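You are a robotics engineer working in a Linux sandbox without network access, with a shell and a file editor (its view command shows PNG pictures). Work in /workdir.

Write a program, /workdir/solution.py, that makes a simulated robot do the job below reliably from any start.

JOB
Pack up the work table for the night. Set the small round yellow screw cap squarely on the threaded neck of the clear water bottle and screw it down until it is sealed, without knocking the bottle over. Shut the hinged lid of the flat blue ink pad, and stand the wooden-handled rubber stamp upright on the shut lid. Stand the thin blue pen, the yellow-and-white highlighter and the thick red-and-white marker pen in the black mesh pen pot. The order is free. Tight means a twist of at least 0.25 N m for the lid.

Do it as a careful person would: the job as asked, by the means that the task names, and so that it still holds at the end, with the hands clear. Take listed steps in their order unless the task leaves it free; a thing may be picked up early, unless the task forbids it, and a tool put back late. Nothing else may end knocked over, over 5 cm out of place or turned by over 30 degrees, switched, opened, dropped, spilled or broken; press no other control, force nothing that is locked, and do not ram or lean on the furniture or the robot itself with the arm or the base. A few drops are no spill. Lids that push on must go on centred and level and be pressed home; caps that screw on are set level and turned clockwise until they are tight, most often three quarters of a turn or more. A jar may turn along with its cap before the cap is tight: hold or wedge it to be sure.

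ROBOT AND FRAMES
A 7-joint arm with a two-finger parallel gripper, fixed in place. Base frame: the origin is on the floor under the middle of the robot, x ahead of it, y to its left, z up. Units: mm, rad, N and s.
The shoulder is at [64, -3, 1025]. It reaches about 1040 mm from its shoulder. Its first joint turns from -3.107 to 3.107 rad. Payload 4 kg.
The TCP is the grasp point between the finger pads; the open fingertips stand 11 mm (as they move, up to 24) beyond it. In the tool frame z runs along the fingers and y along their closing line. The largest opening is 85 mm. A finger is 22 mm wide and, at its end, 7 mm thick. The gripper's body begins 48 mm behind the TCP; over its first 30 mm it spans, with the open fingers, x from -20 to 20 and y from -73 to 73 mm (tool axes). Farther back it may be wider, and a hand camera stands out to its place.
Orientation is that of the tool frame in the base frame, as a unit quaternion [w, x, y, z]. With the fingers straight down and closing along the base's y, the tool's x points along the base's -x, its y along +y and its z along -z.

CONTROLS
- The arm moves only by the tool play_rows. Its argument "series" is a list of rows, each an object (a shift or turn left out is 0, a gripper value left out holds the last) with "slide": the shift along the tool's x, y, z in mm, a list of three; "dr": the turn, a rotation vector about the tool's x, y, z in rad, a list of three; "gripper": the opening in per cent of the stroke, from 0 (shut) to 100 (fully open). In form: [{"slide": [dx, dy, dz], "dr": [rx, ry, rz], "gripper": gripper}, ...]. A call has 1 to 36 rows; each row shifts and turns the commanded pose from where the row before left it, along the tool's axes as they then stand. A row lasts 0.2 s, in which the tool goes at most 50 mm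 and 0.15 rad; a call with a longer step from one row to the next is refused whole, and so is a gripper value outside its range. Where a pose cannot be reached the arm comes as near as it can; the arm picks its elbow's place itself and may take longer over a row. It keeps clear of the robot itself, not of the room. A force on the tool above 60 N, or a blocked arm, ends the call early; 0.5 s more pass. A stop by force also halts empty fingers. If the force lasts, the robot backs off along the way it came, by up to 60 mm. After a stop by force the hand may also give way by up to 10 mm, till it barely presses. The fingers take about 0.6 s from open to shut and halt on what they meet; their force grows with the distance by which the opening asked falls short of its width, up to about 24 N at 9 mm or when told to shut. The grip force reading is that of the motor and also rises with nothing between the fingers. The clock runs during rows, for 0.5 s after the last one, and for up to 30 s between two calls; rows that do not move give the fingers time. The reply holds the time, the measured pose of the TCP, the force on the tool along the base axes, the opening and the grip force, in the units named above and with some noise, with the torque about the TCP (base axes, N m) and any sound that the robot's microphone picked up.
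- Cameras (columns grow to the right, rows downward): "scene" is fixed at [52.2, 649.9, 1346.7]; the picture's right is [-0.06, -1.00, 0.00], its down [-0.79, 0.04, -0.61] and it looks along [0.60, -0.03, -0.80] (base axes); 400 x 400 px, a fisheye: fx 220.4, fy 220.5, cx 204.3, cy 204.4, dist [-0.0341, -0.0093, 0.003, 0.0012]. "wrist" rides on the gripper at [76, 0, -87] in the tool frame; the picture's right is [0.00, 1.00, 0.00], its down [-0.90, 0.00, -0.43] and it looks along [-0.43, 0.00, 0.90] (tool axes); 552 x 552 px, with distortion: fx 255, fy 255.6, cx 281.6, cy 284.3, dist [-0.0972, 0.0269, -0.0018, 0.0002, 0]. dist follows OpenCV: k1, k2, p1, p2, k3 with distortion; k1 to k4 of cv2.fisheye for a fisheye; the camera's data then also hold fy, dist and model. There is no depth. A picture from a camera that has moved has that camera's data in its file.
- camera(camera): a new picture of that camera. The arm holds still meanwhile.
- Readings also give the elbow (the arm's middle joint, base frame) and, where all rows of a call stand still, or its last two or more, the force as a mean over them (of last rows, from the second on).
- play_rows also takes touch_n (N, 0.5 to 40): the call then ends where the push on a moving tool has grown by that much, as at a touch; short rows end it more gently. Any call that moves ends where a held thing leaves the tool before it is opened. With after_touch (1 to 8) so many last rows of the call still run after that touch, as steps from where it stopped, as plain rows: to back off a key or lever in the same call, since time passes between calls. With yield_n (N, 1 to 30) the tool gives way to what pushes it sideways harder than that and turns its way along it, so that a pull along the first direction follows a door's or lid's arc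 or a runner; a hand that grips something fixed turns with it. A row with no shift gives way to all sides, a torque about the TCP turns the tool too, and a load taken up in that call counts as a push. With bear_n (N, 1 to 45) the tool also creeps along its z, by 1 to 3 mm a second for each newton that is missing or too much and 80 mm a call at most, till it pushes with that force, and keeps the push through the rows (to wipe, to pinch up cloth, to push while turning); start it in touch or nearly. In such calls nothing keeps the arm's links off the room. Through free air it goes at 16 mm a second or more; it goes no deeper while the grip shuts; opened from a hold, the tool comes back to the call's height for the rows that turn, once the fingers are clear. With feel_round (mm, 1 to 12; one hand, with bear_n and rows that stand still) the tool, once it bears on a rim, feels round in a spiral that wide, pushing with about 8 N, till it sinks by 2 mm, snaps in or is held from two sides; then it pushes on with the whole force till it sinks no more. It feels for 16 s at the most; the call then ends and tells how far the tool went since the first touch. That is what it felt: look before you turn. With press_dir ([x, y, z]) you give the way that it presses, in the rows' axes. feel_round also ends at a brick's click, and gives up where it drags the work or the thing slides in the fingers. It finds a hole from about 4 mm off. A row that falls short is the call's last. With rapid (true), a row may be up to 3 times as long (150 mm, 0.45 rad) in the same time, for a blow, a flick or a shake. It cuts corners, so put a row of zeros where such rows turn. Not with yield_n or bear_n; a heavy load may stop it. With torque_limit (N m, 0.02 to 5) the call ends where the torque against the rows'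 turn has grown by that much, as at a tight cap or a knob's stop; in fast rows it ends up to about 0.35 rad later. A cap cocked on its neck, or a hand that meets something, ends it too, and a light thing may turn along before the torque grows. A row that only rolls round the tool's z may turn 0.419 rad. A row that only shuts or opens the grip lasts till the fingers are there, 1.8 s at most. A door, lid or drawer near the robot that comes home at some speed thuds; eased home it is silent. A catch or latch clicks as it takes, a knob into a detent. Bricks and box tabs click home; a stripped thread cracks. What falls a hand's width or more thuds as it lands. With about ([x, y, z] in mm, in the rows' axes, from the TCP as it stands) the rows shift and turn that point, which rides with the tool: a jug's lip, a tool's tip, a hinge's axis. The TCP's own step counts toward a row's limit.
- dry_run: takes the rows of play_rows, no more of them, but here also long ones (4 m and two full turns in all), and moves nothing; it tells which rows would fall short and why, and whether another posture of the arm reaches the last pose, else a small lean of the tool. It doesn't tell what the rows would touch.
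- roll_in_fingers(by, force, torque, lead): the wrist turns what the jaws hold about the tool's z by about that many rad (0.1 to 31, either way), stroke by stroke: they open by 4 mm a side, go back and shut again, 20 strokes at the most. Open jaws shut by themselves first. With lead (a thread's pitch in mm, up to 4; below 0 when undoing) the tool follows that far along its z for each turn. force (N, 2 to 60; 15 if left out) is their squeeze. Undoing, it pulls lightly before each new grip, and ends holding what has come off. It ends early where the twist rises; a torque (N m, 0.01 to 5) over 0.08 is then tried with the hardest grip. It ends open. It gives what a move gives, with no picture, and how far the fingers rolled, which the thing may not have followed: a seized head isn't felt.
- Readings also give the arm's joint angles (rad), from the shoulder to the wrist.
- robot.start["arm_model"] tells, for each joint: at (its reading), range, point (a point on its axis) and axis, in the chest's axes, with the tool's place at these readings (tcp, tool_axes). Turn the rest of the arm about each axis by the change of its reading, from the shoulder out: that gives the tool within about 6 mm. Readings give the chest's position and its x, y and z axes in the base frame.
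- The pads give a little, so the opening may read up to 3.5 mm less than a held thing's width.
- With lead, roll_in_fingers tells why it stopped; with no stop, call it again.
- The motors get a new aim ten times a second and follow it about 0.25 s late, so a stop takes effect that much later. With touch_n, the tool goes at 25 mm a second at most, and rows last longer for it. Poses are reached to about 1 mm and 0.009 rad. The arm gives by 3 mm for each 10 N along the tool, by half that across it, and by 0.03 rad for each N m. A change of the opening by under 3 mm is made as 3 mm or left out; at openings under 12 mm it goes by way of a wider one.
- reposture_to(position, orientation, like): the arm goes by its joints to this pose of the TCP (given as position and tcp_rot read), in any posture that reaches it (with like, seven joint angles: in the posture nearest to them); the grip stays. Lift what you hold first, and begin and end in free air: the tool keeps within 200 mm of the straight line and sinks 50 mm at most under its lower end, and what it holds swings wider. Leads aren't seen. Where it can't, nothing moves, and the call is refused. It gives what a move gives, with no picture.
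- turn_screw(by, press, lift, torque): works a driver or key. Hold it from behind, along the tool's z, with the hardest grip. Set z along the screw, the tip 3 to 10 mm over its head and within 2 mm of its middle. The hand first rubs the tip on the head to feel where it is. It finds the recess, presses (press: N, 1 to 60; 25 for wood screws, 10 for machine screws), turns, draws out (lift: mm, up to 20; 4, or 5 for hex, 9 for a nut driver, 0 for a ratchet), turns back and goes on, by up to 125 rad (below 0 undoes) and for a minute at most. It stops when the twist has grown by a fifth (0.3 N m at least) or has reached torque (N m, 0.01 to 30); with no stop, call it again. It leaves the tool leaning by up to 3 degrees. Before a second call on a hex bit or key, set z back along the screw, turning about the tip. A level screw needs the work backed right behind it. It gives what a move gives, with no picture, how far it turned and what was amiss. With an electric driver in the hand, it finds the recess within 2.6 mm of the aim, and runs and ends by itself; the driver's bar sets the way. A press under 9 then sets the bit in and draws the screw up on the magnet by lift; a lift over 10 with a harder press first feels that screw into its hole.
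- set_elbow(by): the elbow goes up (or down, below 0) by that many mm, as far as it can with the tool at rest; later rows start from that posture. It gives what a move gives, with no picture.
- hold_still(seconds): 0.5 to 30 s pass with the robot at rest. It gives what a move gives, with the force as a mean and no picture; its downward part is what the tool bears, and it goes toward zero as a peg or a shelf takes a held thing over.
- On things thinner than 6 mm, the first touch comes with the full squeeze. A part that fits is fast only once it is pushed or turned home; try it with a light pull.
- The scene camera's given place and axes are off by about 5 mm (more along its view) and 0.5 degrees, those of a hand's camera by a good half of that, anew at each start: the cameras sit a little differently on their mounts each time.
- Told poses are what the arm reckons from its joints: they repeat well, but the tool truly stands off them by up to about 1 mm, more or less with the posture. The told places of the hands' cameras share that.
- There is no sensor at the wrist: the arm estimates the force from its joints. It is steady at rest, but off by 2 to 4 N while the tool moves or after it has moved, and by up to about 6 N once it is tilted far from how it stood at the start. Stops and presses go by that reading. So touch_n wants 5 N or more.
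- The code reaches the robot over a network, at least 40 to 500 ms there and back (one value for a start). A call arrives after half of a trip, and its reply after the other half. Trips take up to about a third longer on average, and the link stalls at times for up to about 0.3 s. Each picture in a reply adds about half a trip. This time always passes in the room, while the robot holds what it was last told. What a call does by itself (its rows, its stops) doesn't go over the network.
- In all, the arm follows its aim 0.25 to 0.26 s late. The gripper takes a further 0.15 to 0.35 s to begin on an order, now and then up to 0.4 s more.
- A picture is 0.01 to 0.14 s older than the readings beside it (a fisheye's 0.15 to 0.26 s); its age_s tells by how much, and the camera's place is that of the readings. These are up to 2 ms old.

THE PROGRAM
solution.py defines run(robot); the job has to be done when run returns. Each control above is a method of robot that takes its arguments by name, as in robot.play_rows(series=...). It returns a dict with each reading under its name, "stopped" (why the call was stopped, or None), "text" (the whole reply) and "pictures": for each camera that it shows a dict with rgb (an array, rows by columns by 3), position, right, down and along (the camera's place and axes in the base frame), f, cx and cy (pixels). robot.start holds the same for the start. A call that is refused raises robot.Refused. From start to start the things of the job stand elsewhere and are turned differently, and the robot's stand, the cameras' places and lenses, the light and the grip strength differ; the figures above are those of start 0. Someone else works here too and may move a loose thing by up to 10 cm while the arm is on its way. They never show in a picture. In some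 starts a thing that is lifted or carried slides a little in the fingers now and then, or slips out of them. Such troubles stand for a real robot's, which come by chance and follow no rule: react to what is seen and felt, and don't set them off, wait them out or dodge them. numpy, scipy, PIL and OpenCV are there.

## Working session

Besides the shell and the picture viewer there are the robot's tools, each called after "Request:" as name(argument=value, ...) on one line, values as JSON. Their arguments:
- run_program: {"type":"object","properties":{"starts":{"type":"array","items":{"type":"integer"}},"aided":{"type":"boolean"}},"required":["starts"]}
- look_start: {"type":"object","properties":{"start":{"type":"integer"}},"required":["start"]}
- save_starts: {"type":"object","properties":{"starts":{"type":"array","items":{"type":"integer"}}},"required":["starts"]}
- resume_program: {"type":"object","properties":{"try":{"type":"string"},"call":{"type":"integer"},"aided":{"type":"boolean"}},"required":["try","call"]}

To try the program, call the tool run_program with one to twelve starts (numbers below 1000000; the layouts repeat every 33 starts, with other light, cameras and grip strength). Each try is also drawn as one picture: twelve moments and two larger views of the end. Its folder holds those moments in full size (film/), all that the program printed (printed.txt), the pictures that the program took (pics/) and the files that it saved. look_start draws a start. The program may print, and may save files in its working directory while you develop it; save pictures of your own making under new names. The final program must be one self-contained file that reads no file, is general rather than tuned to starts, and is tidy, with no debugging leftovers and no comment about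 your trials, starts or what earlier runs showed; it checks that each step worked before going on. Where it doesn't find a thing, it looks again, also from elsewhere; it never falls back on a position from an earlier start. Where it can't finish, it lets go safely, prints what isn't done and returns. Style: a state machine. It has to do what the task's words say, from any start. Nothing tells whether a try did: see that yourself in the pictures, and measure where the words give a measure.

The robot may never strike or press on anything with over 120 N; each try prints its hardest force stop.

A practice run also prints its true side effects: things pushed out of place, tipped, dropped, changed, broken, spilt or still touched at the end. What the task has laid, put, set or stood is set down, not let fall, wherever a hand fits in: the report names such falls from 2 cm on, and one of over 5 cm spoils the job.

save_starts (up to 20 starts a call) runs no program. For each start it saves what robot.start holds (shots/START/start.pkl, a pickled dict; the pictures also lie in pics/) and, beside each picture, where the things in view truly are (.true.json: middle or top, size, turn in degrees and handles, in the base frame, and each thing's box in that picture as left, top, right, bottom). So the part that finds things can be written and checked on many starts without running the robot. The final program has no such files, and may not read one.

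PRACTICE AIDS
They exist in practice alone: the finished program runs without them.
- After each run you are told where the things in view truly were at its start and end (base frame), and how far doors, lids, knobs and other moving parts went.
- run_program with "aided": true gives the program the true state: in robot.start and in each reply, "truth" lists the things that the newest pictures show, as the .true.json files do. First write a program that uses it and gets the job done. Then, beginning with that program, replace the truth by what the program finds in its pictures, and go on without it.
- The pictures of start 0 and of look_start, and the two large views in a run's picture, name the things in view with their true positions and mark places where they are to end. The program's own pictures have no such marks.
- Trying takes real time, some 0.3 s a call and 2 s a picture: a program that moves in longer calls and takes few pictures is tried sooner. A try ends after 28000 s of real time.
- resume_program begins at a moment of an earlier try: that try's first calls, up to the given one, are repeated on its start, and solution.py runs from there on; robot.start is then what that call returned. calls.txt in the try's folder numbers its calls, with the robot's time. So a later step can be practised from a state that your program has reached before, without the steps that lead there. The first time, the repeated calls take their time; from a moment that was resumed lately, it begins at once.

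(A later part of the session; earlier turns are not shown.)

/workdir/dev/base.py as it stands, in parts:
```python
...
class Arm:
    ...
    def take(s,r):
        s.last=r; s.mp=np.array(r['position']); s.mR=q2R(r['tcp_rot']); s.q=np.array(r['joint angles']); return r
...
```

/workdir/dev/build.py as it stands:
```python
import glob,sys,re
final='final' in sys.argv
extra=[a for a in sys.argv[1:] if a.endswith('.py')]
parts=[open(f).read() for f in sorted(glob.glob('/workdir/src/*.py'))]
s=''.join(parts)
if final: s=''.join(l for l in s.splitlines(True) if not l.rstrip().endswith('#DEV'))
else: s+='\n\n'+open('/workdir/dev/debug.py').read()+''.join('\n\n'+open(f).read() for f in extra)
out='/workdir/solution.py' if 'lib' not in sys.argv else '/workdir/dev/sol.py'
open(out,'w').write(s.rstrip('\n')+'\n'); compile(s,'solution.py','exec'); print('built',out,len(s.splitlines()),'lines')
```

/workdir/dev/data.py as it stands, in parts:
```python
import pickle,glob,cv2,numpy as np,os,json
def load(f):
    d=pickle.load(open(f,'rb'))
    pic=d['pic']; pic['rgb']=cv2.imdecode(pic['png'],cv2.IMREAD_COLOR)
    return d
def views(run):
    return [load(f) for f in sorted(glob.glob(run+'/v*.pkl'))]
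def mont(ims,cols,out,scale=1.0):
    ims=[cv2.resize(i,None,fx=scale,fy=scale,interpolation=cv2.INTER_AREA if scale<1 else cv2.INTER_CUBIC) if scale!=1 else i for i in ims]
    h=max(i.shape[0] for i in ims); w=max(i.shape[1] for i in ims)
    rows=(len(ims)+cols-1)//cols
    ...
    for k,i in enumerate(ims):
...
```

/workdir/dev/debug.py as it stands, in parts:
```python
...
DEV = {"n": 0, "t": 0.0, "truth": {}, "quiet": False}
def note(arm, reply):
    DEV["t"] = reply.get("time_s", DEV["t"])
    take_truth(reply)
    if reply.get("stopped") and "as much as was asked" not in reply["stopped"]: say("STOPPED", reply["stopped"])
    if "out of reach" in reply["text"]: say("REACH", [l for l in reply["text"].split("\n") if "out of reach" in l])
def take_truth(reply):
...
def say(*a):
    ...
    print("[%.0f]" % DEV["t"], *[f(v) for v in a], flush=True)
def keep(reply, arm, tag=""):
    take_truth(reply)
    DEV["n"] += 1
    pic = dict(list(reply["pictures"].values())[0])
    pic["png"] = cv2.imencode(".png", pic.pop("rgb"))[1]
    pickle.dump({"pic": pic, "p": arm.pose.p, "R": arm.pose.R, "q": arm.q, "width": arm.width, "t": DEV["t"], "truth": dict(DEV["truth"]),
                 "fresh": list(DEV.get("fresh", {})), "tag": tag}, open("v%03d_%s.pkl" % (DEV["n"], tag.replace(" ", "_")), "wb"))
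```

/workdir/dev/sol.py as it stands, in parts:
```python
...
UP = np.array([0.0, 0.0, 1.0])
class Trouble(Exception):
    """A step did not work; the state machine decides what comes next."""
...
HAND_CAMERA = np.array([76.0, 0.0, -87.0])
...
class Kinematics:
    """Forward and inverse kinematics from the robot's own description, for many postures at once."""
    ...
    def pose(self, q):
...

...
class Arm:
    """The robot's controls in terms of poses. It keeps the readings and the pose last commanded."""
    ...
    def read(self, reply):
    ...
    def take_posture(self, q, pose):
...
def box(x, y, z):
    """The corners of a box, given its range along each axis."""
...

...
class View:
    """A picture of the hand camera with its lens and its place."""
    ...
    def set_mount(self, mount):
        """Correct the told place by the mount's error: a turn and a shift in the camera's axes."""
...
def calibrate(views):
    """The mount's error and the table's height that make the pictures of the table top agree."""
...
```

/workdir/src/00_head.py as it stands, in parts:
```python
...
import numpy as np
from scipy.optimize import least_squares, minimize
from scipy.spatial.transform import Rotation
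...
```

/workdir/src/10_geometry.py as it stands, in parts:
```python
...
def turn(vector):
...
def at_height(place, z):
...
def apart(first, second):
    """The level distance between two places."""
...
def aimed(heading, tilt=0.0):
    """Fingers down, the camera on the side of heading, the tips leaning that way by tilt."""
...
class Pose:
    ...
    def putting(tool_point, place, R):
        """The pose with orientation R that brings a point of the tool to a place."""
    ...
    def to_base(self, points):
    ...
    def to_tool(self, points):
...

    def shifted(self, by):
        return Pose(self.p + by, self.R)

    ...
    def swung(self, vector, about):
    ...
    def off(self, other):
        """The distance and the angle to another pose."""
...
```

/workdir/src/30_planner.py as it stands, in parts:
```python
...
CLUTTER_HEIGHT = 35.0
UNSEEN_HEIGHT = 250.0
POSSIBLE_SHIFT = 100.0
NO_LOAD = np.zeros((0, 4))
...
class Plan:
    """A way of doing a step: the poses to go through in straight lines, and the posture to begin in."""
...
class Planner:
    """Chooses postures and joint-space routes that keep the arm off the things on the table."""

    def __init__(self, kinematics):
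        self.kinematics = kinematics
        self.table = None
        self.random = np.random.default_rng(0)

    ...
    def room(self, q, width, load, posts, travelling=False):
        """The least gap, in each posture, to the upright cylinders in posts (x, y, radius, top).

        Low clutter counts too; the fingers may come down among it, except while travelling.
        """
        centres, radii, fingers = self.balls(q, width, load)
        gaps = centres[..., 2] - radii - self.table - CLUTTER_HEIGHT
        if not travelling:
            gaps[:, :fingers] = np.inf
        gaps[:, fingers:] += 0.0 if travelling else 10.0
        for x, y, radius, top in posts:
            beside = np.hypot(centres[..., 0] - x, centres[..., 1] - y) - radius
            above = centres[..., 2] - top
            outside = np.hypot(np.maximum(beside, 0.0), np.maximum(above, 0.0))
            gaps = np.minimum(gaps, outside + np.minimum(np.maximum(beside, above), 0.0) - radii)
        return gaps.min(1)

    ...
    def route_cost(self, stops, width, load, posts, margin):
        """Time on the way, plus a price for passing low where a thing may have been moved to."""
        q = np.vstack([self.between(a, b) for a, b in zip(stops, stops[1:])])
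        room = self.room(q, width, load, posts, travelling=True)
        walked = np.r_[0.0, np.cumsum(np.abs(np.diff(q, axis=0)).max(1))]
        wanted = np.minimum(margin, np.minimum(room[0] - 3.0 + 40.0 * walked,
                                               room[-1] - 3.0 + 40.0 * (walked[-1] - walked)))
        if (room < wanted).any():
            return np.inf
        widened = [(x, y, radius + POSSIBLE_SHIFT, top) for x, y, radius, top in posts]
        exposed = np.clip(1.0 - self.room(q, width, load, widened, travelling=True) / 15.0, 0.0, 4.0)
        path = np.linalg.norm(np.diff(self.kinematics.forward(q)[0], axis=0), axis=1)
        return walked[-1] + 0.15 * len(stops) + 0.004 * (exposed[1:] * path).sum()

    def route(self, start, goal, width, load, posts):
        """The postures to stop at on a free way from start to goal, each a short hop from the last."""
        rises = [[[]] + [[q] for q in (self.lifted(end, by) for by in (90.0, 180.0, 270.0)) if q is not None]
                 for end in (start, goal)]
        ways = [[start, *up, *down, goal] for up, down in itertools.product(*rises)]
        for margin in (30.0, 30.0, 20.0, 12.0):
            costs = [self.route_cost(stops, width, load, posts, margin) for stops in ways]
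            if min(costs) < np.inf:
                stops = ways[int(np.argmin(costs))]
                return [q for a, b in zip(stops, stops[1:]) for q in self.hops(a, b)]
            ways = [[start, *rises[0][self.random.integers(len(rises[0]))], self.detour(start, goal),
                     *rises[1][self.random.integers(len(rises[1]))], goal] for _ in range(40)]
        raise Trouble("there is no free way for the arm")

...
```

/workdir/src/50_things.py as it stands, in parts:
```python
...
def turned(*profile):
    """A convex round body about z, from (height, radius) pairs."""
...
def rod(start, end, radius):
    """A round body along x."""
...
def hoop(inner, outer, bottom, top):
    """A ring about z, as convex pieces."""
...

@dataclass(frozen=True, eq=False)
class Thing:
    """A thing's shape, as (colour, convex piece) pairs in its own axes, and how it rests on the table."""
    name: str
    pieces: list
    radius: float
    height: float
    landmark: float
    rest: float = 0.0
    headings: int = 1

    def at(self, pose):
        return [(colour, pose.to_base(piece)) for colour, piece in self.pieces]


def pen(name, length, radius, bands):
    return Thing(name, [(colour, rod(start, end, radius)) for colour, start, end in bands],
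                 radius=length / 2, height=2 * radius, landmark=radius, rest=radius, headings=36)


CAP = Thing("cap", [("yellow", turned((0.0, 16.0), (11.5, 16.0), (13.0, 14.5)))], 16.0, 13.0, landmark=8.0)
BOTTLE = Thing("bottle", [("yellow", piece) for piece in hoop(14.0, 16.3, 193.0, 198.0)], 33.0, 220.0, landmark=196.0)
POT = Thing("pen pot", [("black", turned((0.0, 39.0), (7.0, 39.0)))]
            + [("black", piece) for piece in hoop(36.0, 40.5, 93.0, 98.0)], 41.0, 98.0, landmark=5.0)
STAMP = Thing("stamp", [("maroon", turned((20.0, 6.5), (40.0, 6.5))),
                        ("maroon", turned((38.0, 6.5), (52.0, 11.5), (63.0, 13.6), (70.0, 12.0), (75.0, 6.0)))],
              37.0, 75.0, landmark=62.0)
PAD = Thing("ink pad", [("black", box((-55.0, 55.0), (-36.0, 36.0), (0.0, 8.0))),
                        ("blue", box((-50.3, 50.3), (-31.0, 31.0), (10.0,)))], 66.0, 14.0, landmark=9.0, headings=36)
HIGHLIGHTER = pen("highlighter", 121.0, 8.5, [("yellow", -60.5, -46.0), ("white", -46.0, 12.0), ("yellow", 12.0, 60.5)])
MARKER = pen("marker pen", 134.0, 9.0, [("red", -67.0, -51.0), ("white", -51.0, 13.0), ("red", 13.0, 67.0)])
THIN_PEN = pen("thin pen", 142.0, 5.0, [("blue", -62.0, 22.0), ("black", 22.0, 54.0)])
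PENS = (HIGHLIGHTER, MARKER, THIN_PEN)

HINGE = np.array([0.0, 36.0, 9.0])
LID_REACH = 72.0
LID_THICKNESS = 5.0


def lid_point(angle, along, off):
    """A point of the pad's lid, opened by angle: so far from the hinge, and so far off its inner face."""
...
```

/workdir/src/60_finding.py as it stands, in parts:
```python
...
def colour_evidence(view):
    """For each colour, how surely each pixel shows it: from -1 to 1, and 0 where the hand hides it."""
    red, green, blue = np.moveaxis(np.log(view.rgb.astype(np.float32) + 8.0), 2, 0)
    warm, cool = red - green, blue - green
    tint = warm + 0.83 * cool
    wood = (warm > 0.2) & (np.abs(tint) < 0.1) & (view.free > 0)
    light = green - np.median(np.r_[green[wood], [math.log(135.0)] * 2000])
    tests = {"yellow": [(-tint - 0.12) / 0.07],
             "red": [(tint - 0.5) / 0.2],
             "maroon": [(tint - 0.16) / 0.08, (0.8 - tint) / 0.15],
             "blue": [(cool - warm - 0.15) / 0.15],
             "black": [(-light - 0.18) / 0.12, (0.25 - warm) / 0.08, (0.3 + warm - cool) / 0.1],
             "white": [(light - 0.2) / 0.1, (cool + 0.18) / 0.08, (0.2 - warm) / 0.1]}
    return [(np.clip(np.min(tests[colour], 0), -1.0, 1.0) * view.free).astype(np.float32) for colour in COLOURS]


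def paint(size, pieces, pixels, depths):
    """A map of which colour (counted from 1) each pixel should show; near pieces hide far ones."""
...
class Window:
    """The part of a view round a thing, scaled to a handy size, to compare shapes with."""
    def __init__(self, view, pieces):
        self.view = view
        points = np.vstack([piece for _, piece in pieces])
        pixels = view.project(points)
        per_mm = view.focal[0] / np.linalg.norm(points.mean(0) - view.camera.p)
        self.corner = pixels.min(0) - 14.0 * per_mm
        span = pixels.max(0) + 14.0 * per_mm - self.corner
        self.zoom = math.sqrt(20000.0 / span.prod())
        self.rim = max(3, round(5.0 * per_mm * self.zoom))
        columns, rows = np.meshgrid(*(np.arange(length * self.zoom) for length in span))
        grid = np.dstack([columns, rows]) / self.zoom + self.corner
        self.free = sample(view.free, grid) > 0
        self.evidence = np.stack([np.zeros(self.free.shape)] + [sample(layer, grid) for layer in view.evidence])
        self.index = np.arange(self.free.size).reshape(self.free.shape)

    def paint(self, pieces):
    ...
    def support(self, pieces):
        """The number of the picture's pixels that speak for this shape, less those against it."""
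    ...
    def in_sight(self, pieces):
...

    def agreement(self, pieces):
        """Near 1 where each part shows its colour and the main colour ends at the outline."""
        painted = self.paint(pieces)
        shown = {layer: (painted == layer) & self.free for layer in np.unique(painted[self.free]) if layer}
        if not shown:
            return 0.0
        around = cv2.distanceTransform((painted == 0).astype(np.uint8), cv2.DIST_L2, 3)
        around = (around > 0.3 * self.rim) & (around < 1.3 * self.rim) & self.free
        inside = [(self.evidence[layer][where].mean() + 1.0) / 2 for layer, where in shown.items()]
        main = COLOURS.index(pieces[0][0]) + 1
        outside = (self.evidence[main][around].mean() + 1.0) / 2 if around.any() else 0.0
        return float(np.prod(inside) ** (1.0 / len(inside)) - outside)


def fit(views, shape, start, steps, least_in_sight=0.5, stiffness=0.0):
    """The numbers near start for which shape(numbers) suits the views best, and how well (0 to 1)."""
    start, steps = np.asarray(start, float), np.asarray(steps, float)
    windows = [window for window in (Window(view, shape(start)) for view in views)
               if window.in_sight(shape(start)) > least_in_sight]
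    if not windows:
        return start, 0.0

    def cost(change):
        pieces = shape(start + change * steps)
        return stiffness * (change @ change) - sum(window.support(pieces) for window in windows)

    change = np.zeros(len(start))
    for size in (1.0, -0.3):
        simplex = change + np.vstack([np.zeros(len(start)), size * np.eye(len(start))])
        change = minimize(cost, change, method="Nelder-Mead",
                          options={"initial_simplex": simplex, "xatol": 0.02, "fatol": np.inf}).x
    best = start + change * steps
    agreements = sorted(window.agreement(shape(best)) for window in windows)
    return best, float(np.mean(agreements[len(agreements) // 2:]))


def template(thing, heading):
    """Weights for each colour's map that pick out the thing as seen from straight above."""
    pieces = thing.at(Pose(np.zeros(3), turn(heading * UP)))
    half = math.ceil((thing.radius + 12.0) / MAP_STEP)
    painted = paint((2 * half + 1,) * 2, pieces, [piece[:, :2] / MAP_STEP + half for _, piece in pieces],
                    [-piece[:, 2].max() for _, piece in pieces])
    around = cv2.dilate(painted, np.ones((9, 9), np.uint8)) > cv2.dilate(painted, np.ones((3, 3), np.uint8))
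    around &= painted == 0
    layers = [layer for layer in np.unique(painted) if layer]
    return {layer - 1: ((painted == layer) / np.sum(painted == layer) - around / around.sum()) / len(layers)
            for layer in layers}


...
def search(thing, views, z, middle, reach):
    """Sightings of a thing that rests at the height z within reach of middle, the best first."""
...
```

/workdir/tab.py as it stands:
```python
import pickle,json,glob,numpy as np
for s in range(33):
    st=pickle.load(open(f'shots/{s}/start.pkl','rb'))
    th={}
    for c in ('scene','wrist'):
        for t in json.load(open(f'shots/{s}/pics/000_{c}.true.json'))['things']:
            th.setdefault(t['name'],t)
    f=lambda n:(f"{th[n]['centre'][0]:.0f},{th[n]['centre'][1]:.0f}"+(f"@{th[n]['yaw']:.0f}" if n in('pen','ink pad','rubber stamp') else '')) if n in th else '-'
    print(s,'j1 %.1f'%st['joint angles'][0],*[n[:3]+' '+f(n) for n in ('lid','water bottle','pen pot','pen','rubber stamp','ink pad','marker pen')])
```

View /tmp/m.png

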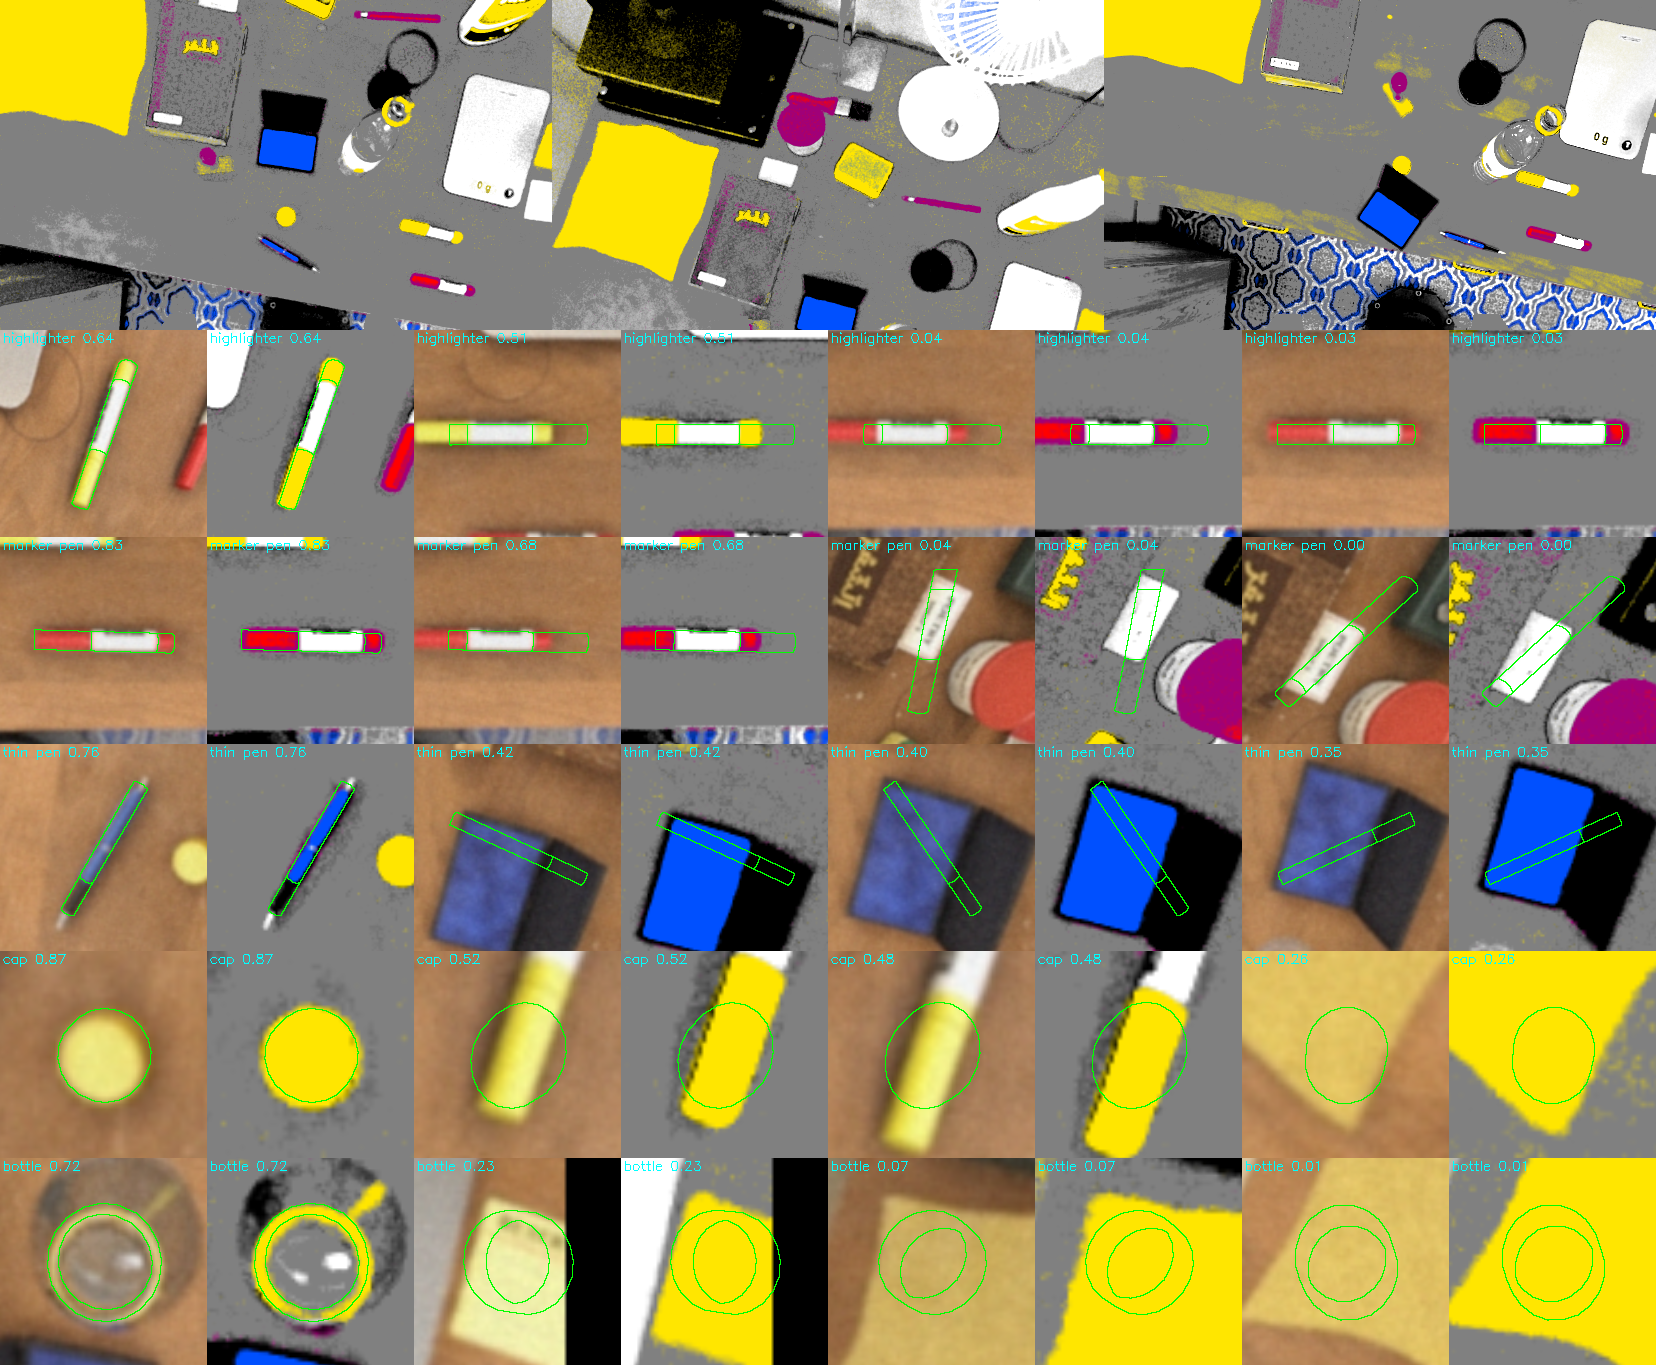

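```bash
cd /workdir && python3 - <<'EOF'
import re
def sub(f,a,b):
    s=open(f).read(); assert s.count(a)==1,(f,a,s.count(a)); open(f,'w').write(s.replace(a,b))
f='src/60_finding.py'
sub(f,'''"yellow": [(-tint - 0.12) / 0.07],''','''"yellow": [(-tint - 0.13 - 0.09 * glare) / 0.07, (warm + 0.12) / 0.06, (light + 0.9) / 0.2],''')
sub(f,'''    tests = {"yellow"''','''    glare = np.clip((view.rgb[..., 0] - 240.0) / 12.0, 0.0, 1.0)
    tests = {"yellow"''')
s=open(f).read()
a=s.index("    def agreement"); b=s.index("def fit(")
s=s[:a]+'''    def agreement(self, pieces):
        """Near 1 where each part shows its colour and that colour ends at the outline."""
        painted = self.paint(pieces)
        layers = [layer for layer in np.unique(painted[self.free]) if layer]
        if not layers:
            return 0.0
        away, nearest = distance_transform_edt(painted == 0, return_indices=True)
        shown = (self.evidence.take(painted[tuple(nearest)] * np.int64(self.free.size) + self.index) + 1.0) / 2
        inside = [shown[(painted == layer) & self.free].mean() for layer in layers]
        around = shown[(away > self.blur) & (away < self.blur + self.rim) & self.free]
        return float(np.prod(inside) ** (1.0 / len(inside)) - around.sum() / max(len(around), 1))


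'''+s[b:]
s=s.replace("self.rim = max(3, round(5.0 * per_mm * self.zoom))","self.blur, self.rim = (1.0 + per_mm) * self.zoom, 5.0 * per_mm * self.zoom")
open(f,'w').write(s)
sub('src/00_head.py',"from scipy.optimize","from scipy.ndimage import distance_transform_edt\nfrom scipy.optimize")
EOF
python3 dev/build.py lib; python3 dev/t_find.py runs/012_start{0,1,2,3,4,5,6,7,8,9,10} | cut -c1-230; python3 tab.py | head -40
```

```text
built /workdir/dev/sol.py 837 lines
rt0 cap 0.97/0.67 1.5|bott 0.56/0.21 0.9|pen  0.81/0.37 1.0|stam 0.92/0.28 1.1|ink  0.82/0.31 1.6,0° L106|high 0.83/0.55 0.9,-1°|mark 0.84/0.53 1.3,-1°|thin 0.56/0.22 1.6,0° 8s
rt1 cap 0.98/0.68 1.2|bott 0.54/0.25 3.0|pen  0.79/0.44 1.3|stam 0.89/0.31 1.3|ink  0.88/0.00 1.1,0° L112|high 0.87/0.69 3.0,-2°|mark 0.86/0.51 3.3,-2°|thin 0.76/0.29 1.2,-0° 7s
rt2 cap 0.99/0.59 1.3|bott 0.72/0.12 1.8|pen  0.76/0.42 2.1|stam 0.89/0.30 1.7|ink  0.73/0.00 1.3,-0° L112|high 0.86/0.62 2.6,-1°|mark 0.86/0.59 3.6,-1°|thin 0.71/0.22 1.9,-0° 7s
rt3 cap 0.98/0.48 1.6|bott 0.69/0.26 0.7|pen  0.81/0.42 1.1|stam 0.92/0.33 0.9|ink  0.93/0.35 0.6,-0° L111|high 0.88/0.69 2.2,-1°|mark 0.86/0.54 2.2,-1°|thin 0.70/0.18 2.7,-0° 8s
rt4 cap 0.97/0.64 0.1|bott 0.57/0.09 1.6|pen  0.79/0.41 1.6|stam 0.89/0.25 1.2|ink  0.91/0.00 0.5,-0° L109|high 0.82/0.57 2.1,-1°|mark 0.85/0.53 1.9,-1°|thin 0.74/0.22 2.4,0° 8s
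rt5 cap 0.98/0.65 1.5|bott 0.63/0.10 0.8|pen  0.74/0.38 1.4|stam 0.86/0.26 2.2|ink  0.88/0.00 1.6,1° L111|high 0.82/0.56 3.6,-1°|mark 0.84/0.54 3.8,-1°|thin 0.75/0.25 2.8,-1° 8s
rt6 cap 0.99/0.62 0.5|bott 0.43/0.23 1.1|pen  0.81/0.38 0.5|stam 0.93/0.27 0.7|ink  0.88/0.00 0.2,-0° L111|high 0.87/0.59 2.1,-1°|mark 0.88/0.65 2.3,-1°|thin 0.66/0.29 2.4,-0° 8s
rt7 cap 0.98/0.63 0.1|bott 0.77/0.29 0.8|pen  0.79/0.46 0.5|stam 0.85/0.24 0.6|ink  0.93/0.00 0.9,0° L111|high 0.80/0.58 2.1,-1°|mark 0.84/0.69 2.6,-2°|thin 0.73/0.24 2.3,0° 8s
rt8 cap 0.99/0.60 0.7|bott 0.62/0.34 1.1|pen  0.80/0.36 1.0|stam 0.91/0.22 1.0|ink  0.90/0.42 0.3,-0° L110|high 0.83/0.61 2.4,-1°|mark 0.87/0.56 2.2,-2°|thin 0.69/0.27 1.5,-1° 8s
rt9 cap 0.99/0.62 1.3|bott 0.53/0.16 1.5|pen  0.80/0.35 1.8|stam 0.92/0.28 2.1|ink  0.80/0.00 1.0,-0° L111|high 0.88/0.62 1.3,-1°|mark 0.83/0.55 1.2,-1°|thin 0.75/0.14 2.3,-0° 7s
t10 cap 0.99/0.61 1.3|bott 0.65/0.27 0.5|pen  0.81/0.36 0.7|stam 0.91/0.27 1.4|ink  0.92/0.00 1.3,-0° L111|high 0.88/0.61 3.4,-1°|mark 0.87/0.56 3.0,-1°|thin 0.69/0.25 4.7,-1° 8s
0 j1 0.9 lid 460,250 wat 493,371 pen 725,264 pen 316,-127@-84 rub 625,166@84 ink 466,503@56 mar 391,-101
1 j1 2.1 lid 560,200 wat 455,8 pen 757,2 pen 582,78@177 rub 691,267@-96 ink 496,477@-114 mar 491,-151
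2 j1 0.4 lid - wat 575,91 pen 788,289 pen 676,119@-62 rub 451,342@22 ink - mar 441,-101
3 j1 0.3 lid 560,200 wat 592,36 pen 744,86 pen 444,29@-95 rub 678,232@46 ink 456,203@-113 mar 491,-151
4 j1 1.2 lid 460,300 wat 576,181 pen 721,97 pen 395,101@-166 rub 693,265@-14 ink 355,407@-4 mar 391,-51
5 j1 1.5 lid - wat 562,220 pen 711,316 pen 363,211@77 rub 496,520@13 ink 364,432@77 mar 391,-51
6 j1 0.5 lid 560,250 wat 461,219 pen 764,37 pen 518,84@63 rub 747,250@160 ink 457,394@93 mar 491,-101
7 j1 1.1 lid - wat 584,95 pen 727,54 pen 388,180@-109 rub 528,349@105 ink 582,221@-87 mar 391,-151
8 j1 0.3 lid - wat 611,-13 pen 655,154 pen 445,82@-114 rub 812,74@-73 ink 539,349@81 mar 441,-151
9 j1 -0.1 lid - wat 400,33 pen 611,142 pen 455,221@97 rub 842,92@125 ink 466,566@-151 mar 441,-101
10 j1 -2.2 lid - wat 624,139 pen 767,83 pen 396,32@64 rub 462,130@1 ink 514,361@118 mar 441,-151
11 j1 2.2 lid 460,200 wat 369,214 pen 707,164 pen 398,11@84 rub 584,118@40 ink 391,536@-13 mar 391,-151
12 j1 -2.0 lid - wat 784,201 pen 714,88 pen 474,6@110 rub 650,206@128 ink 520,444@106 mar 491,-151
13 j1 1.3 lid - wat 362,40 pen 604,106 pen 482,-159@148 rub 425,321@99 ink 439,453@-26 mar 391,-101
14 j1 1.4 lid - wat 336,109 pen 718,187 pen 328,-48@63 rub 391,259@172 ink 476,513@169 mar 391,-101
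15 j1 1.4 lid - wat 396,113 pen 674,72 pen 566,122@-104 rub 675,339@-135 ink 448,542@-173 mar 441,-101
16 j1 0.0 lid - wat 551,269 pen 616,86 pen 453,-188@97 rub 512,356@84 ink 373,404@-148 mar 391,-101
17 j1 2.1 lid - wat 619,124 pen 794,145 pen 413,112@127 rub 517,367@179 ink 489,594@-127 mar 441,-101
18 j1 0.2 lid - wat 629,115 pen 799,132 pen 478,107@143 rub 813,253@101 ink 520,343@10 mar 441,-151
19 j1 1.3 lid 460,300 wat 537,253 pen 542,131 pen 374,104@-60 rub 500,419@-95 ink 362,364@20 mar 391,-51
20 j1 -2.2 lid - wat 353,96 pen 734,149 pen 356,180@-171 rub 612,74@-140 ink 488,515@170 mar 391,-101
21 j1 1.2 lid - wat 445,180 pen 677,126 pen 641,-24@-83 rub 771,259@27 ink 550,343@-135 mar 491,-101
22 j1 1.1 lid - wat 595,141 pen 802,152 pen 406,237@83 rub 722,321@-143 ink 525,414@20 mar 441,-51
23 j1 1.4 lid - wat 624,65 pen 585,203 pen 436,165@-71 rub 523,339@-24 ink 459,566@169 mar 441,-101
24 j1 2.2 lid - wat 524,78 pen 680,94 pen 363,69@91 rub 673,336@30 ink 432,424@16 mar 441,-101
25 j1 1.9 lid 460,300 wat 540,187 pen 641,308 pen 360,206@-41 rub 781,247@19 ink 356,641@48 mar 391,-51
26 j1 1.1 lid - wat 645,97 pen 802,88 pen 452,12@10 rub 573,227@-61 ink 462,414@-139 mar 441,-151
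27 j1 0.9 lid 460,250 wat 450,365 pen 718,124 pen 530,55@7 rub 419,175@32 ink 370,523@121 mar 391,-101
28 j1 2.1 lid 460,250 wat 420,140 pen 702,118 pen 532,46@1 rub 500,441@-142 ink 338,495@-80 mar 391,-101
29 j1 -0.0 lid - wat 581,252 pen 545,36 pen 435,107@-123 rub 766,174@140 ink 405,545@-104 mar 441,-151
30 j1 1.9 lid - wat 609,104 pen 775,83 pen 359,82@-91 rub 498,341@120 ink 546,445@-3 mar 441,-101
31 j1 -0.2 lid - wat 794,243 pen 793,112 pen 684,95@90 rub 634,276@-173 ink 522,423@86 mar 491,-101
32 j1 2.1 lid 510,250 wat 463,116 pen 808,267 pen 598,57@171 rub 682,156@35 ink 511,429@-95 mar 441,-101
```

```bash
cd /workdir && cat > dev/ed.py <<'EOF'
def sub(f,a,b,n=1):
    f='/workdir/src/'+f if not f.startswith('/') else f
    s=open(f).read(); assert s.count(a)==n,(f,a,s.count(a)); open(f,'w').write(s.replace(a,b))
def between(f,a,b,new):
    f='/workdir/src/'+f if not f.startswith('/') else f
    s=open(f).read(); assert s.count(a)==1,(f,a,s.count(a)); i=s.index(a); j=s.index(b,i+1) if b else len(s); open(f,'w').write(s[:i]+new+s[j:])
EOF
python3 - <<'EOF'
import sys; sys.path.insert(0,'/workdir/dev')
from ed import *
sub('10_geometry.py','''    def shifted(self, by):''','''    def carrying(self, inner):
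        """Where something is that has the pose inner in these axes."""
        return Pose(self.to_base(inner.p), self.R @ inner.R)

    def seeing(self, other):
        """Another pose, in these axes."""
        return Pose(self.to_tool(other.p), self.R.T @ other.R)

    def shifted(self, by):''')
between('50_things.py','@dataclass(frozen=True, eq=False)',None,'''@dataclass(frozen=True, eq=False)
class Thing:
    """What the program knows of a thing, in the thing's own axes."""
    name: str
    pieces: list        # (colour, convex piece) pairs that pictures are compared with
    posts: list         # (x, y, top, radius) of upright cylinders that the hand keeps off
    radius: float       # half its largest extent
    landmark: float     # the height over the table of the part that is searched for
    sure: float         # the least agreement with the pictures that counts as finding it
    rest: float = 0.0   # the height of its origin over the table
    headings: int = 1   # in how many headings it is searched for

    def at(self, pose):
        return [(colour, pose.to_base(piece)) for colour, piece in self.pieces]

    def posts_at(self, pose):
        posts = np.array(self.posts, float)
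        tops = pose.to_base(posts[:, :3])
        return list(np.column_stack([tops[:, :2], posts[:, 3], tops[:, 2] + self.rest]))


def pen(name, length, radius, sure, *bands):
    along = np.linspace(radius - length / 2, length / 2 - radius, 8)
    return Thing(name, [(colour, rod(start, end, radius)) for colour, start, end in bands],
                 [(x, 0.0, 0.0, radius + 1.0) for x in along], length / 2, radius, sure, rest=radius, headings=36)


CAP_RADIUS, CAP_HEIGHT = 16.0, 13.0
NECK_TOP = 213.0
POT_INSIDE, POT_FLOOR, POT_RIM = 36.0, 7.0, 98.0
KNOB_RADIUS, KNOB_HEIGHT = 13.6, 62.0
PAD_HEIGHT = 14.0
HINGE, LID_REACH, LID_THICKNESS = np.array([0.0, 36.0, 9.0]), 72.0, 5.0

CAP = Thing("cap", [("yellow", turned((0.0, CAP_RADIUS), (11.5, CAP_RADIUS), (CAP_HEIGHT, 14.5)))],
            [(0, 0, CAP_HEIGHT, CAP_RADIUS)], CAP_RADIUS, landmark=8.0, sure=0.8)
BOTTLE = Thing("bottle", [("yellow", piece) for piece in hoop(14.0, 16.3, 193.0, 198.0)],
               [(0, 0, 170, 33), (0, 0, 190, 25), (0, 0, 220, 17)], 33.0, landmark=196.0, sure=0.35)
POT = Thing("pen pot", [("black", piece) for piece in [turned((0.0, 39.0), (POT_FLOOR, 39.0)),
                                                       *hoop(POT_INSIDE, 40.5, POT_RIM - 5.0, POT_RIM)]],
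            [(0, 0, POT_RIM, 41)], 41.0, landmark=5.0, sure=0.55)
STAMP = Thing("stamp", [("maroon", turned((20.0, 6.5), (40.0, 6.5))),
                        ("maroon", turned((38.0, 6.5), (52.0, 11.5), (63.0, KNOB_RADIUS), (70.0, 12.0), (75.0, 6.0)))],
              [(0, 0, 22, 37), (0, 0, 75, 14)], 37.0, landmark=KNOB_HEIGHT, sure=0.6)
SHUT_PAD = Thing("shut ink pad", [("black", box((-55.0, 55.0), (-36.0, 36.0), (0.0, PAD_HEIGHT)))],
                 [(x, y, PAD_HEIGHT, 23) for x in (-38, 0, 38) for y in (-19, 19)],
                 66.0, landmark=9.0, sure=0.55, headings=36)
PAD = replace(SHUT_PAD, name="ink pad", pieces=[("black", box((-55.0, 55.0), (-36.0, 36.0), (0.0, 8.0))),
                                                ("blue", box((-50.3, 50.3), (-31.0, 31.0), (10.0,)))],
              posts=SHUT_PAD.posts + [(x, 52, 82, 20) for x in (-42, -14, 14, 42)])
HIGHLIGHTER = pen("highlighter", 121.0, 8.5, 0.5, ("yellow", -60.5, -45.0), ("white", -45.0, 11.0), ("yellow", 11.0, 60.5))
MARKER = pen("marker pen", 134.0, 9.0, 0.5, ("red", -67.0, -51.0), ("white", -51.0, 13.0), ("red", 13.0, 67.0))
THIN_PEN = pen("thin pen", 142.0, 5.0, 0.42, ("blue", -62.0, 22.0), ("black", 22.0, 54.0))
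PENS = (MARKER, HIGHLIGHTER, THIN_PEN)


def lid_pose(angle):
    """The axes of the pad's lid when it is open by angle: from the hinge, -y runs along it and z out of its back."""
    return Pose(HINGE, turn([-angle, 0.0, 0.0]))


def pad_with_lid(angle):
    lid = lid_pose(angle).to_base(box((-55.0, 55.0), (-LID_REACH, 0.0), (0.0, LID_THICKNESS)))
    return replace(PAD, pieces=PAD.pieces + [("black", lid)])


''')
between('60_finding.py','def fit(','def template(','''def fit(views, shape, start, steps, least_in_sight=0.5, stiffness=0.0):
    """The numbers near start for which shape(numbers) suits the views best, and how well (0 to 1)."""
    start, steps = np.asarray(start, float), np.asarray(steps, float)
    change = np.zeros(len(start))

    def cost(change):
        pieces = shape(start + change * steps)
        return stiffness * (change @ change) - sum(window.support(pieces) for window in windows)

    for size in (1.0, -0.3):
        pieces = shape(start + change * steps)
        windows = [window for window in (Window(view, pieces) for view in views)
                   if window.in_sight(pieces) > least_in_sight]
        if not windows:
            return start, 0.0
        simplex = change + np.vstack([np.zeros(len(start)), size * np.eye(len(start))])
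        change = minimize(cost, change, method="Nelder-Mead",
                          options={"initial_simplex": simplex, "xatol": 0.06 * abs(size), "fatol": np.inf}).x
    best = start + change * steps
    agreements = sorted(window.agreement(shape(best)) for window in windows)
    return best, float(np.mean(agreements[len(agreements) // 2:]))


''')
sub('30_planner.py','''        self.table = None
''','''        self.table = table
        self.fence = np.inf
''')
sub('30_planner.py','def __init__(self, kinematics):','def __init__(self, kinematics, table):')
sub('30_planner.py','''        Low clutter counts too; the fingers may come down among it, except while travelling.
''','''        Low clutter counts too; the fingers may come down among it, except while travelling.
        Behind the fence, where none of the job's things are, there may be tall clutter.
''')
sub('30_planner.py','''        for x, y, radius, top in posts:
            beside''','''        gaps = np.minimum(gaps, np.maximum(self.fence - centres[..., 0],
                                           centres[..., 2] - self.table - UNSEEN_HEIGHT) - radii)
        for x, y, radius, top in posts:
            beside''')
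sub('30_planner.py','UNSEEN_HEIGHT = 250.0','UNSEEN_HEIGHT = 320.0')
sub('30_planner.py','''        q = np.vstack([self.between(a, b) for a, b in zip(stops, stops[1:])])
''','''        q = np.vstack([self.between(a, b) for a, b in zip(stops, stops[1:])])
        posts = [post for post in posts if post[3] > self.table + CLUTTER_HEIGHT]
''')
EOF
cat > src/70_scene.py <<'EOF'
# ---------------------------------------------------------------------------- what the robot knows

# Where the camera surveys the table from: x, y, height over the hand's start, heading and tilt.
SURVEY = ((400, -80, 160, 0.0, 0.3), (400, 200, 160, 0.2, 0.3), (340, 470, 160, 0.5, 0.3),
          (520, 330, 100, 1.9, 0.0), (620, 220, 140, 0.3, 0.5), (580, 60, 100, -1.3, 0.0))
WORK_MIDDLE, WORK_REACH = (600.0, 200.0), 600.0
HEADINGS = np.linspace(0.0, 2 * math.pi, 18, endpoint=False)


@dataclass
class Hold:
    """A thing in the fingers: its pose in tool axes, and its foot and its way down in its own axes."""
    thing: Thing
    pose: Pose
    foot: np.ndarray
    down: np.ndarray

    @property
    def tilt(self):
        """The hand's tilt that makes the thing upright."""
        x, _, z = self.pose.R @ self.down
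        return math.atan2(-x, z)

    def standing(self, place, heading):
        """The hand's pose that stands the thing on a place."""
        return Pose.putting(self.pose.to_base(self.foot), place, aimed(heading, self.tilt))

    def balls(self):
        posts = np.array(self.thing.posts, float)
        if self.thing is STAMP:
            posts = np.array([(x, y, 12.0, 20.0) for x in (-14.0, 14.0) for y in (-14.0, 14.0)])
        return np.column_stack([self.pose.to_base(posts[:, :3]), posts[:, 3]])


class Scene:
    """What has been seen of the table, the looks that keep it up to date, and the ways across it."""

    def __init__(self, robot):
        self.robot = robot
        self.arm = Arm(robot)
        self.start_height = self.arm.pose.p[2]
        self.planner = Planner(Kinematics(robot.start), table=self.start_height - 130.0)
        self.mount = None
        self.known = {}
        self.hold = None

    @property
    def table(self):
        return self.planner.table

    def place(self, thing, height=0.0):
        """The point at a height over the table where a thing was last seen."""
        return at_height(self.known[thing].pose.p, self.table + height)

    def note_table(self, felt):
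        """Take over the table's height from a touch; the camera sits that much further along its view."""
        self.mount[5] += self.table - felt
        self.planner.table = felt

    def posts(self, without=()):
        posts = [post for thing, seen in self.known.items() if thing not in without
                 for post in thing.posts_at(seen.pose)]
        return posts

    def load(self):
        return self.hold.balls() if self.hold else NO_LOAD

    def rank(self, plans, width, without=(), load=None):
        if self.known:
            self.planner.fence = max(750.0, *(seen.pose.p[0] + 70.0 for seen in self.known.values()))
        return self.planner.rank(plans, width, self.posts(without), self.load() if load is None else load, self.arm.q)

    def go(self, plans, without=()):
        """Go to the beginning of the best plan that there is a way to, and return that plan."""
        for plan in self.rank(plans, self.arm.width, without)[:6]:
            route = self.planner.route(self.arm.q, plan.posture, self.arm.width, self.load(), self.posts())
            if route:
                say("go", len(route), "room", plan.room, "cost", plan.cost, plan.detail, plan.posture)  #DEV
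                for q in route:
                    self.arm.take_posture(q, self.planner.kinematics.pose(q))
                return plan
        raise Trouble("the arm has no free way there")

    def photograph(self, tag=""):
        reply = self.robot.camera(camera="wrist")
        keep(reply, self.arm, tag, self)  #DEV
        view = View(reply["pictures"]["wrist"], self.arm.pose, self.arm.width)
        if self.mount is not None:
            view.set_mount(self.mount)
        return view

    def survey(self):
        """Pictures of the whole table from high up; the first ones also calibrate the camera."""
        views = []
        for x, y, height, heading, tilt in SURVEY:
            self.go([Plan([Pose.putting(HAND_CAMERA, (x, y, self.start_height + height), aimed(heading, tilt))])])
            views.append(self.photograph("survey"))
        if self.mount is None:
            self.mount, self.planner.table = calibrate(views)
        return views

    def overlook(self, place, distance=380.0, slant=0.0, unlike=None):
        """A picture of a place from above, at about this distance and slant, or from another side than a view."""
        plans = []
        for heading, tilt, further in itertools.product(HEADINGS, (0.0, 0.2, 0.4, 0.6, 0.8), (0.0, 60.0)):
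            camera = place - (distance + further) * aimed(heading, tilt - 0.15)[:, 2]
            cost = 3.0 * abs(tilt - 0.15 - slant) + further / 60.0
            if unlike:
                cost += max(0.0, 4.0 - apart(camera, unlike.camera.p) / 40.0)
            plans.append(Plan([Pose.putting(HAND_CAMERA, camera, aimed(heading, tilt))], cost))
        self.go(plans)
        return self.photograph("overlook")

    def find(self, thing, views, middle=WORK_MIDDLE, reach=WORK_REACH, height=0.0):
        """Search the views for a thing that rests at a height over the table; note it and tell whether it is there."""
        found = search(thing, views, self.table + height, middle, reach)
        report(self, thing, found)  #DEV
        if not found or found[0].agreement < thing.sure:
            return False
        self.known[thing] = found[0]
        return True

    def spot(self, thing):
        """Look at a thing from here and, failing that, from elsewhere; tell whether the hand stayed here."""
        last, reach = self.place(thing), POSSIBLE_SHIFT + 30.0
        view = self.photograph(thing.name)
        if self.find(thing, [view], last, reach):
            return True
        for slant in (0.0, 0.4):
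            view = self.overlook(last + thing.landmark * UP, slant=slant, unlike=view)
            if self.find(thing, [view], last, reach):
                return False
        raise Trouble(f"the {thing.name} is not where it was seen")

    def approach(self, thing, ways, without=()):
        """Go to the beginning of the best of ways() and look at the thing; return the plan, fitted to what is seen."""
        for _ in range(4):
            before = self.known[thing].pose
            plan = self.go(ways(), without)
            if self.spot(thing):
                now = self.known[thing].pose
                if thing is SHUT_PAD and now.R[:, 0] @ before.R[:, 0] < 0.0:
                    now = now.swung(math.pi * UP, now.p)
                distance, angle = before.off(now)
                if distance < 10.0 and angle < 0.12:
                    return replace(plan, poses=[now.carrying(before.seeing(pose)) for pose in plan.poses])
        raise Trouble(f"the {thing.name} does not stay in one place")


EOF
python3 - <<'EOF'
import sys; sys.path.insert(0,'/workdir/dev')
from ed import *
sub('30_planner.py','''        raise Trouble("there is no free way for the arm")''','''        return None''')
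sub('30_planner.py','''each a short hop from the last."""''','''each a short hop from the last; or None."""''')
between('/workdir/dev/debug.py','def keep(',None,'''def keep(reply, arm, tag="", scene=None):
    take_truth(reply)
    DEV["n"] += 1
    pic = dict(list(reply["pictures"].values())[0])
    pic["png"] = cv2.imencode(".png", pic.pop("rgb"))[1]
    more = {}
    if scene is not None:
        more = {"mount": None if scene.mount is None else scene.mount.copy(), "table": scene.table,
                "known": {t.name: (s.pose.p, s.pose.R) for t, s in scene.known.items()},
                "hold": scene.hold and (scene.hold.thing.name, scene.hold.pose.p, scene.hold.pose.R, scene.hold.foot, scene.hold.down)}
    pickle.dump({"pic": pic, "p": arm.pose.p, "R": arm.pose.R, "q": arm.q, "width": arm.width, "t": DEV["t"], "truth": dict(DEV["truth"]),
                 "fresh": list(DEV.get("fresh", {})), "tag": tag, **more}, open("v%03d_%s.pkl" % (DEV["n"], tag.replace(" ", "_")), "wb"))
TRUE_NAME = {"cap": "lid", "bottle": "water bottle", "stamp": "rubber stamp", "shut ink pad": "ink pad", "thin pen": "pen"}
def report(scene, thing, found):
    if not found: return say("find", thing.name, "NONE", "v%d" % DEV["n"])
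    f = found[0]; t = DEV["truth"].get(TRUE_NAME.get(thing.name, thing.name)); err = ""
    if t:
        c = f.pose.to_base([{"highlighter": -6.8, "marker pen": -7.5}.get(thing.name, 0.0), 0, 0]); err = "err %.1f,%.1f" % tuple(c[:2] - t["centre"][:2])
    second = max([g.agreement for g in found[1:] if apart(g.pose.p, f.pose.p) > 45] + [0])
    say("find", thing.name, "%.2f/%.2f" % (f.agreement, second), f.pose.p[:2], "%.0f" % math.degrees(f.heading) if thing.headings > 1 else "", err, "v%d" % DEV["n"], "LOW" if f.agreement < thing.sure else "")
''')
sub('/workdir/dev/debug.py','''    if "out of reach"''','''    for line in reply["text"].split("\\n"):
        if line.lower().startswith(("sound", "heard")) or "microphone" in line: say("SOUND", line)
    if "out of reach"''')
EOF
grep -n -i "sound\|click\|thud" -r runs/0*/printed.txt runs/0*/calls.txt | head -5; head -c 600 runs/013_start43/calls.txt
```

```text
1 9.8 s reposture_to
2 9.9 s camera
3 13.4 s reposture_to
4 13.5 s camera
5 15.8 s reposture_to
6 15.9 s camera
7 22.8 s reposture_to
8 22.9 s camera
9 28.2 s reposture_to
10 28.2 s camera
11 33.3 s reposture_to
12 33.4 s camera
13 36.5 s reposture_to
14 38.0 s reposture_to
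15 38.1 s camera
16 41.2 s reposture_to
17 46.9 s reposture_to
18 52.6 s reposture_to
19 55.1 s reposture_to
20 55.2 s camera
21 57.2 s reposture_to
22 60.4 s reposture_to
23 63.5 s reposture_to
24 66.9 s reposture_to
25 70.3 s reposture_to
26 72.3 s reposture_to
27 72.4 s camera
28 75.8 s reposture_to
29 78.9 s reposture_t
```

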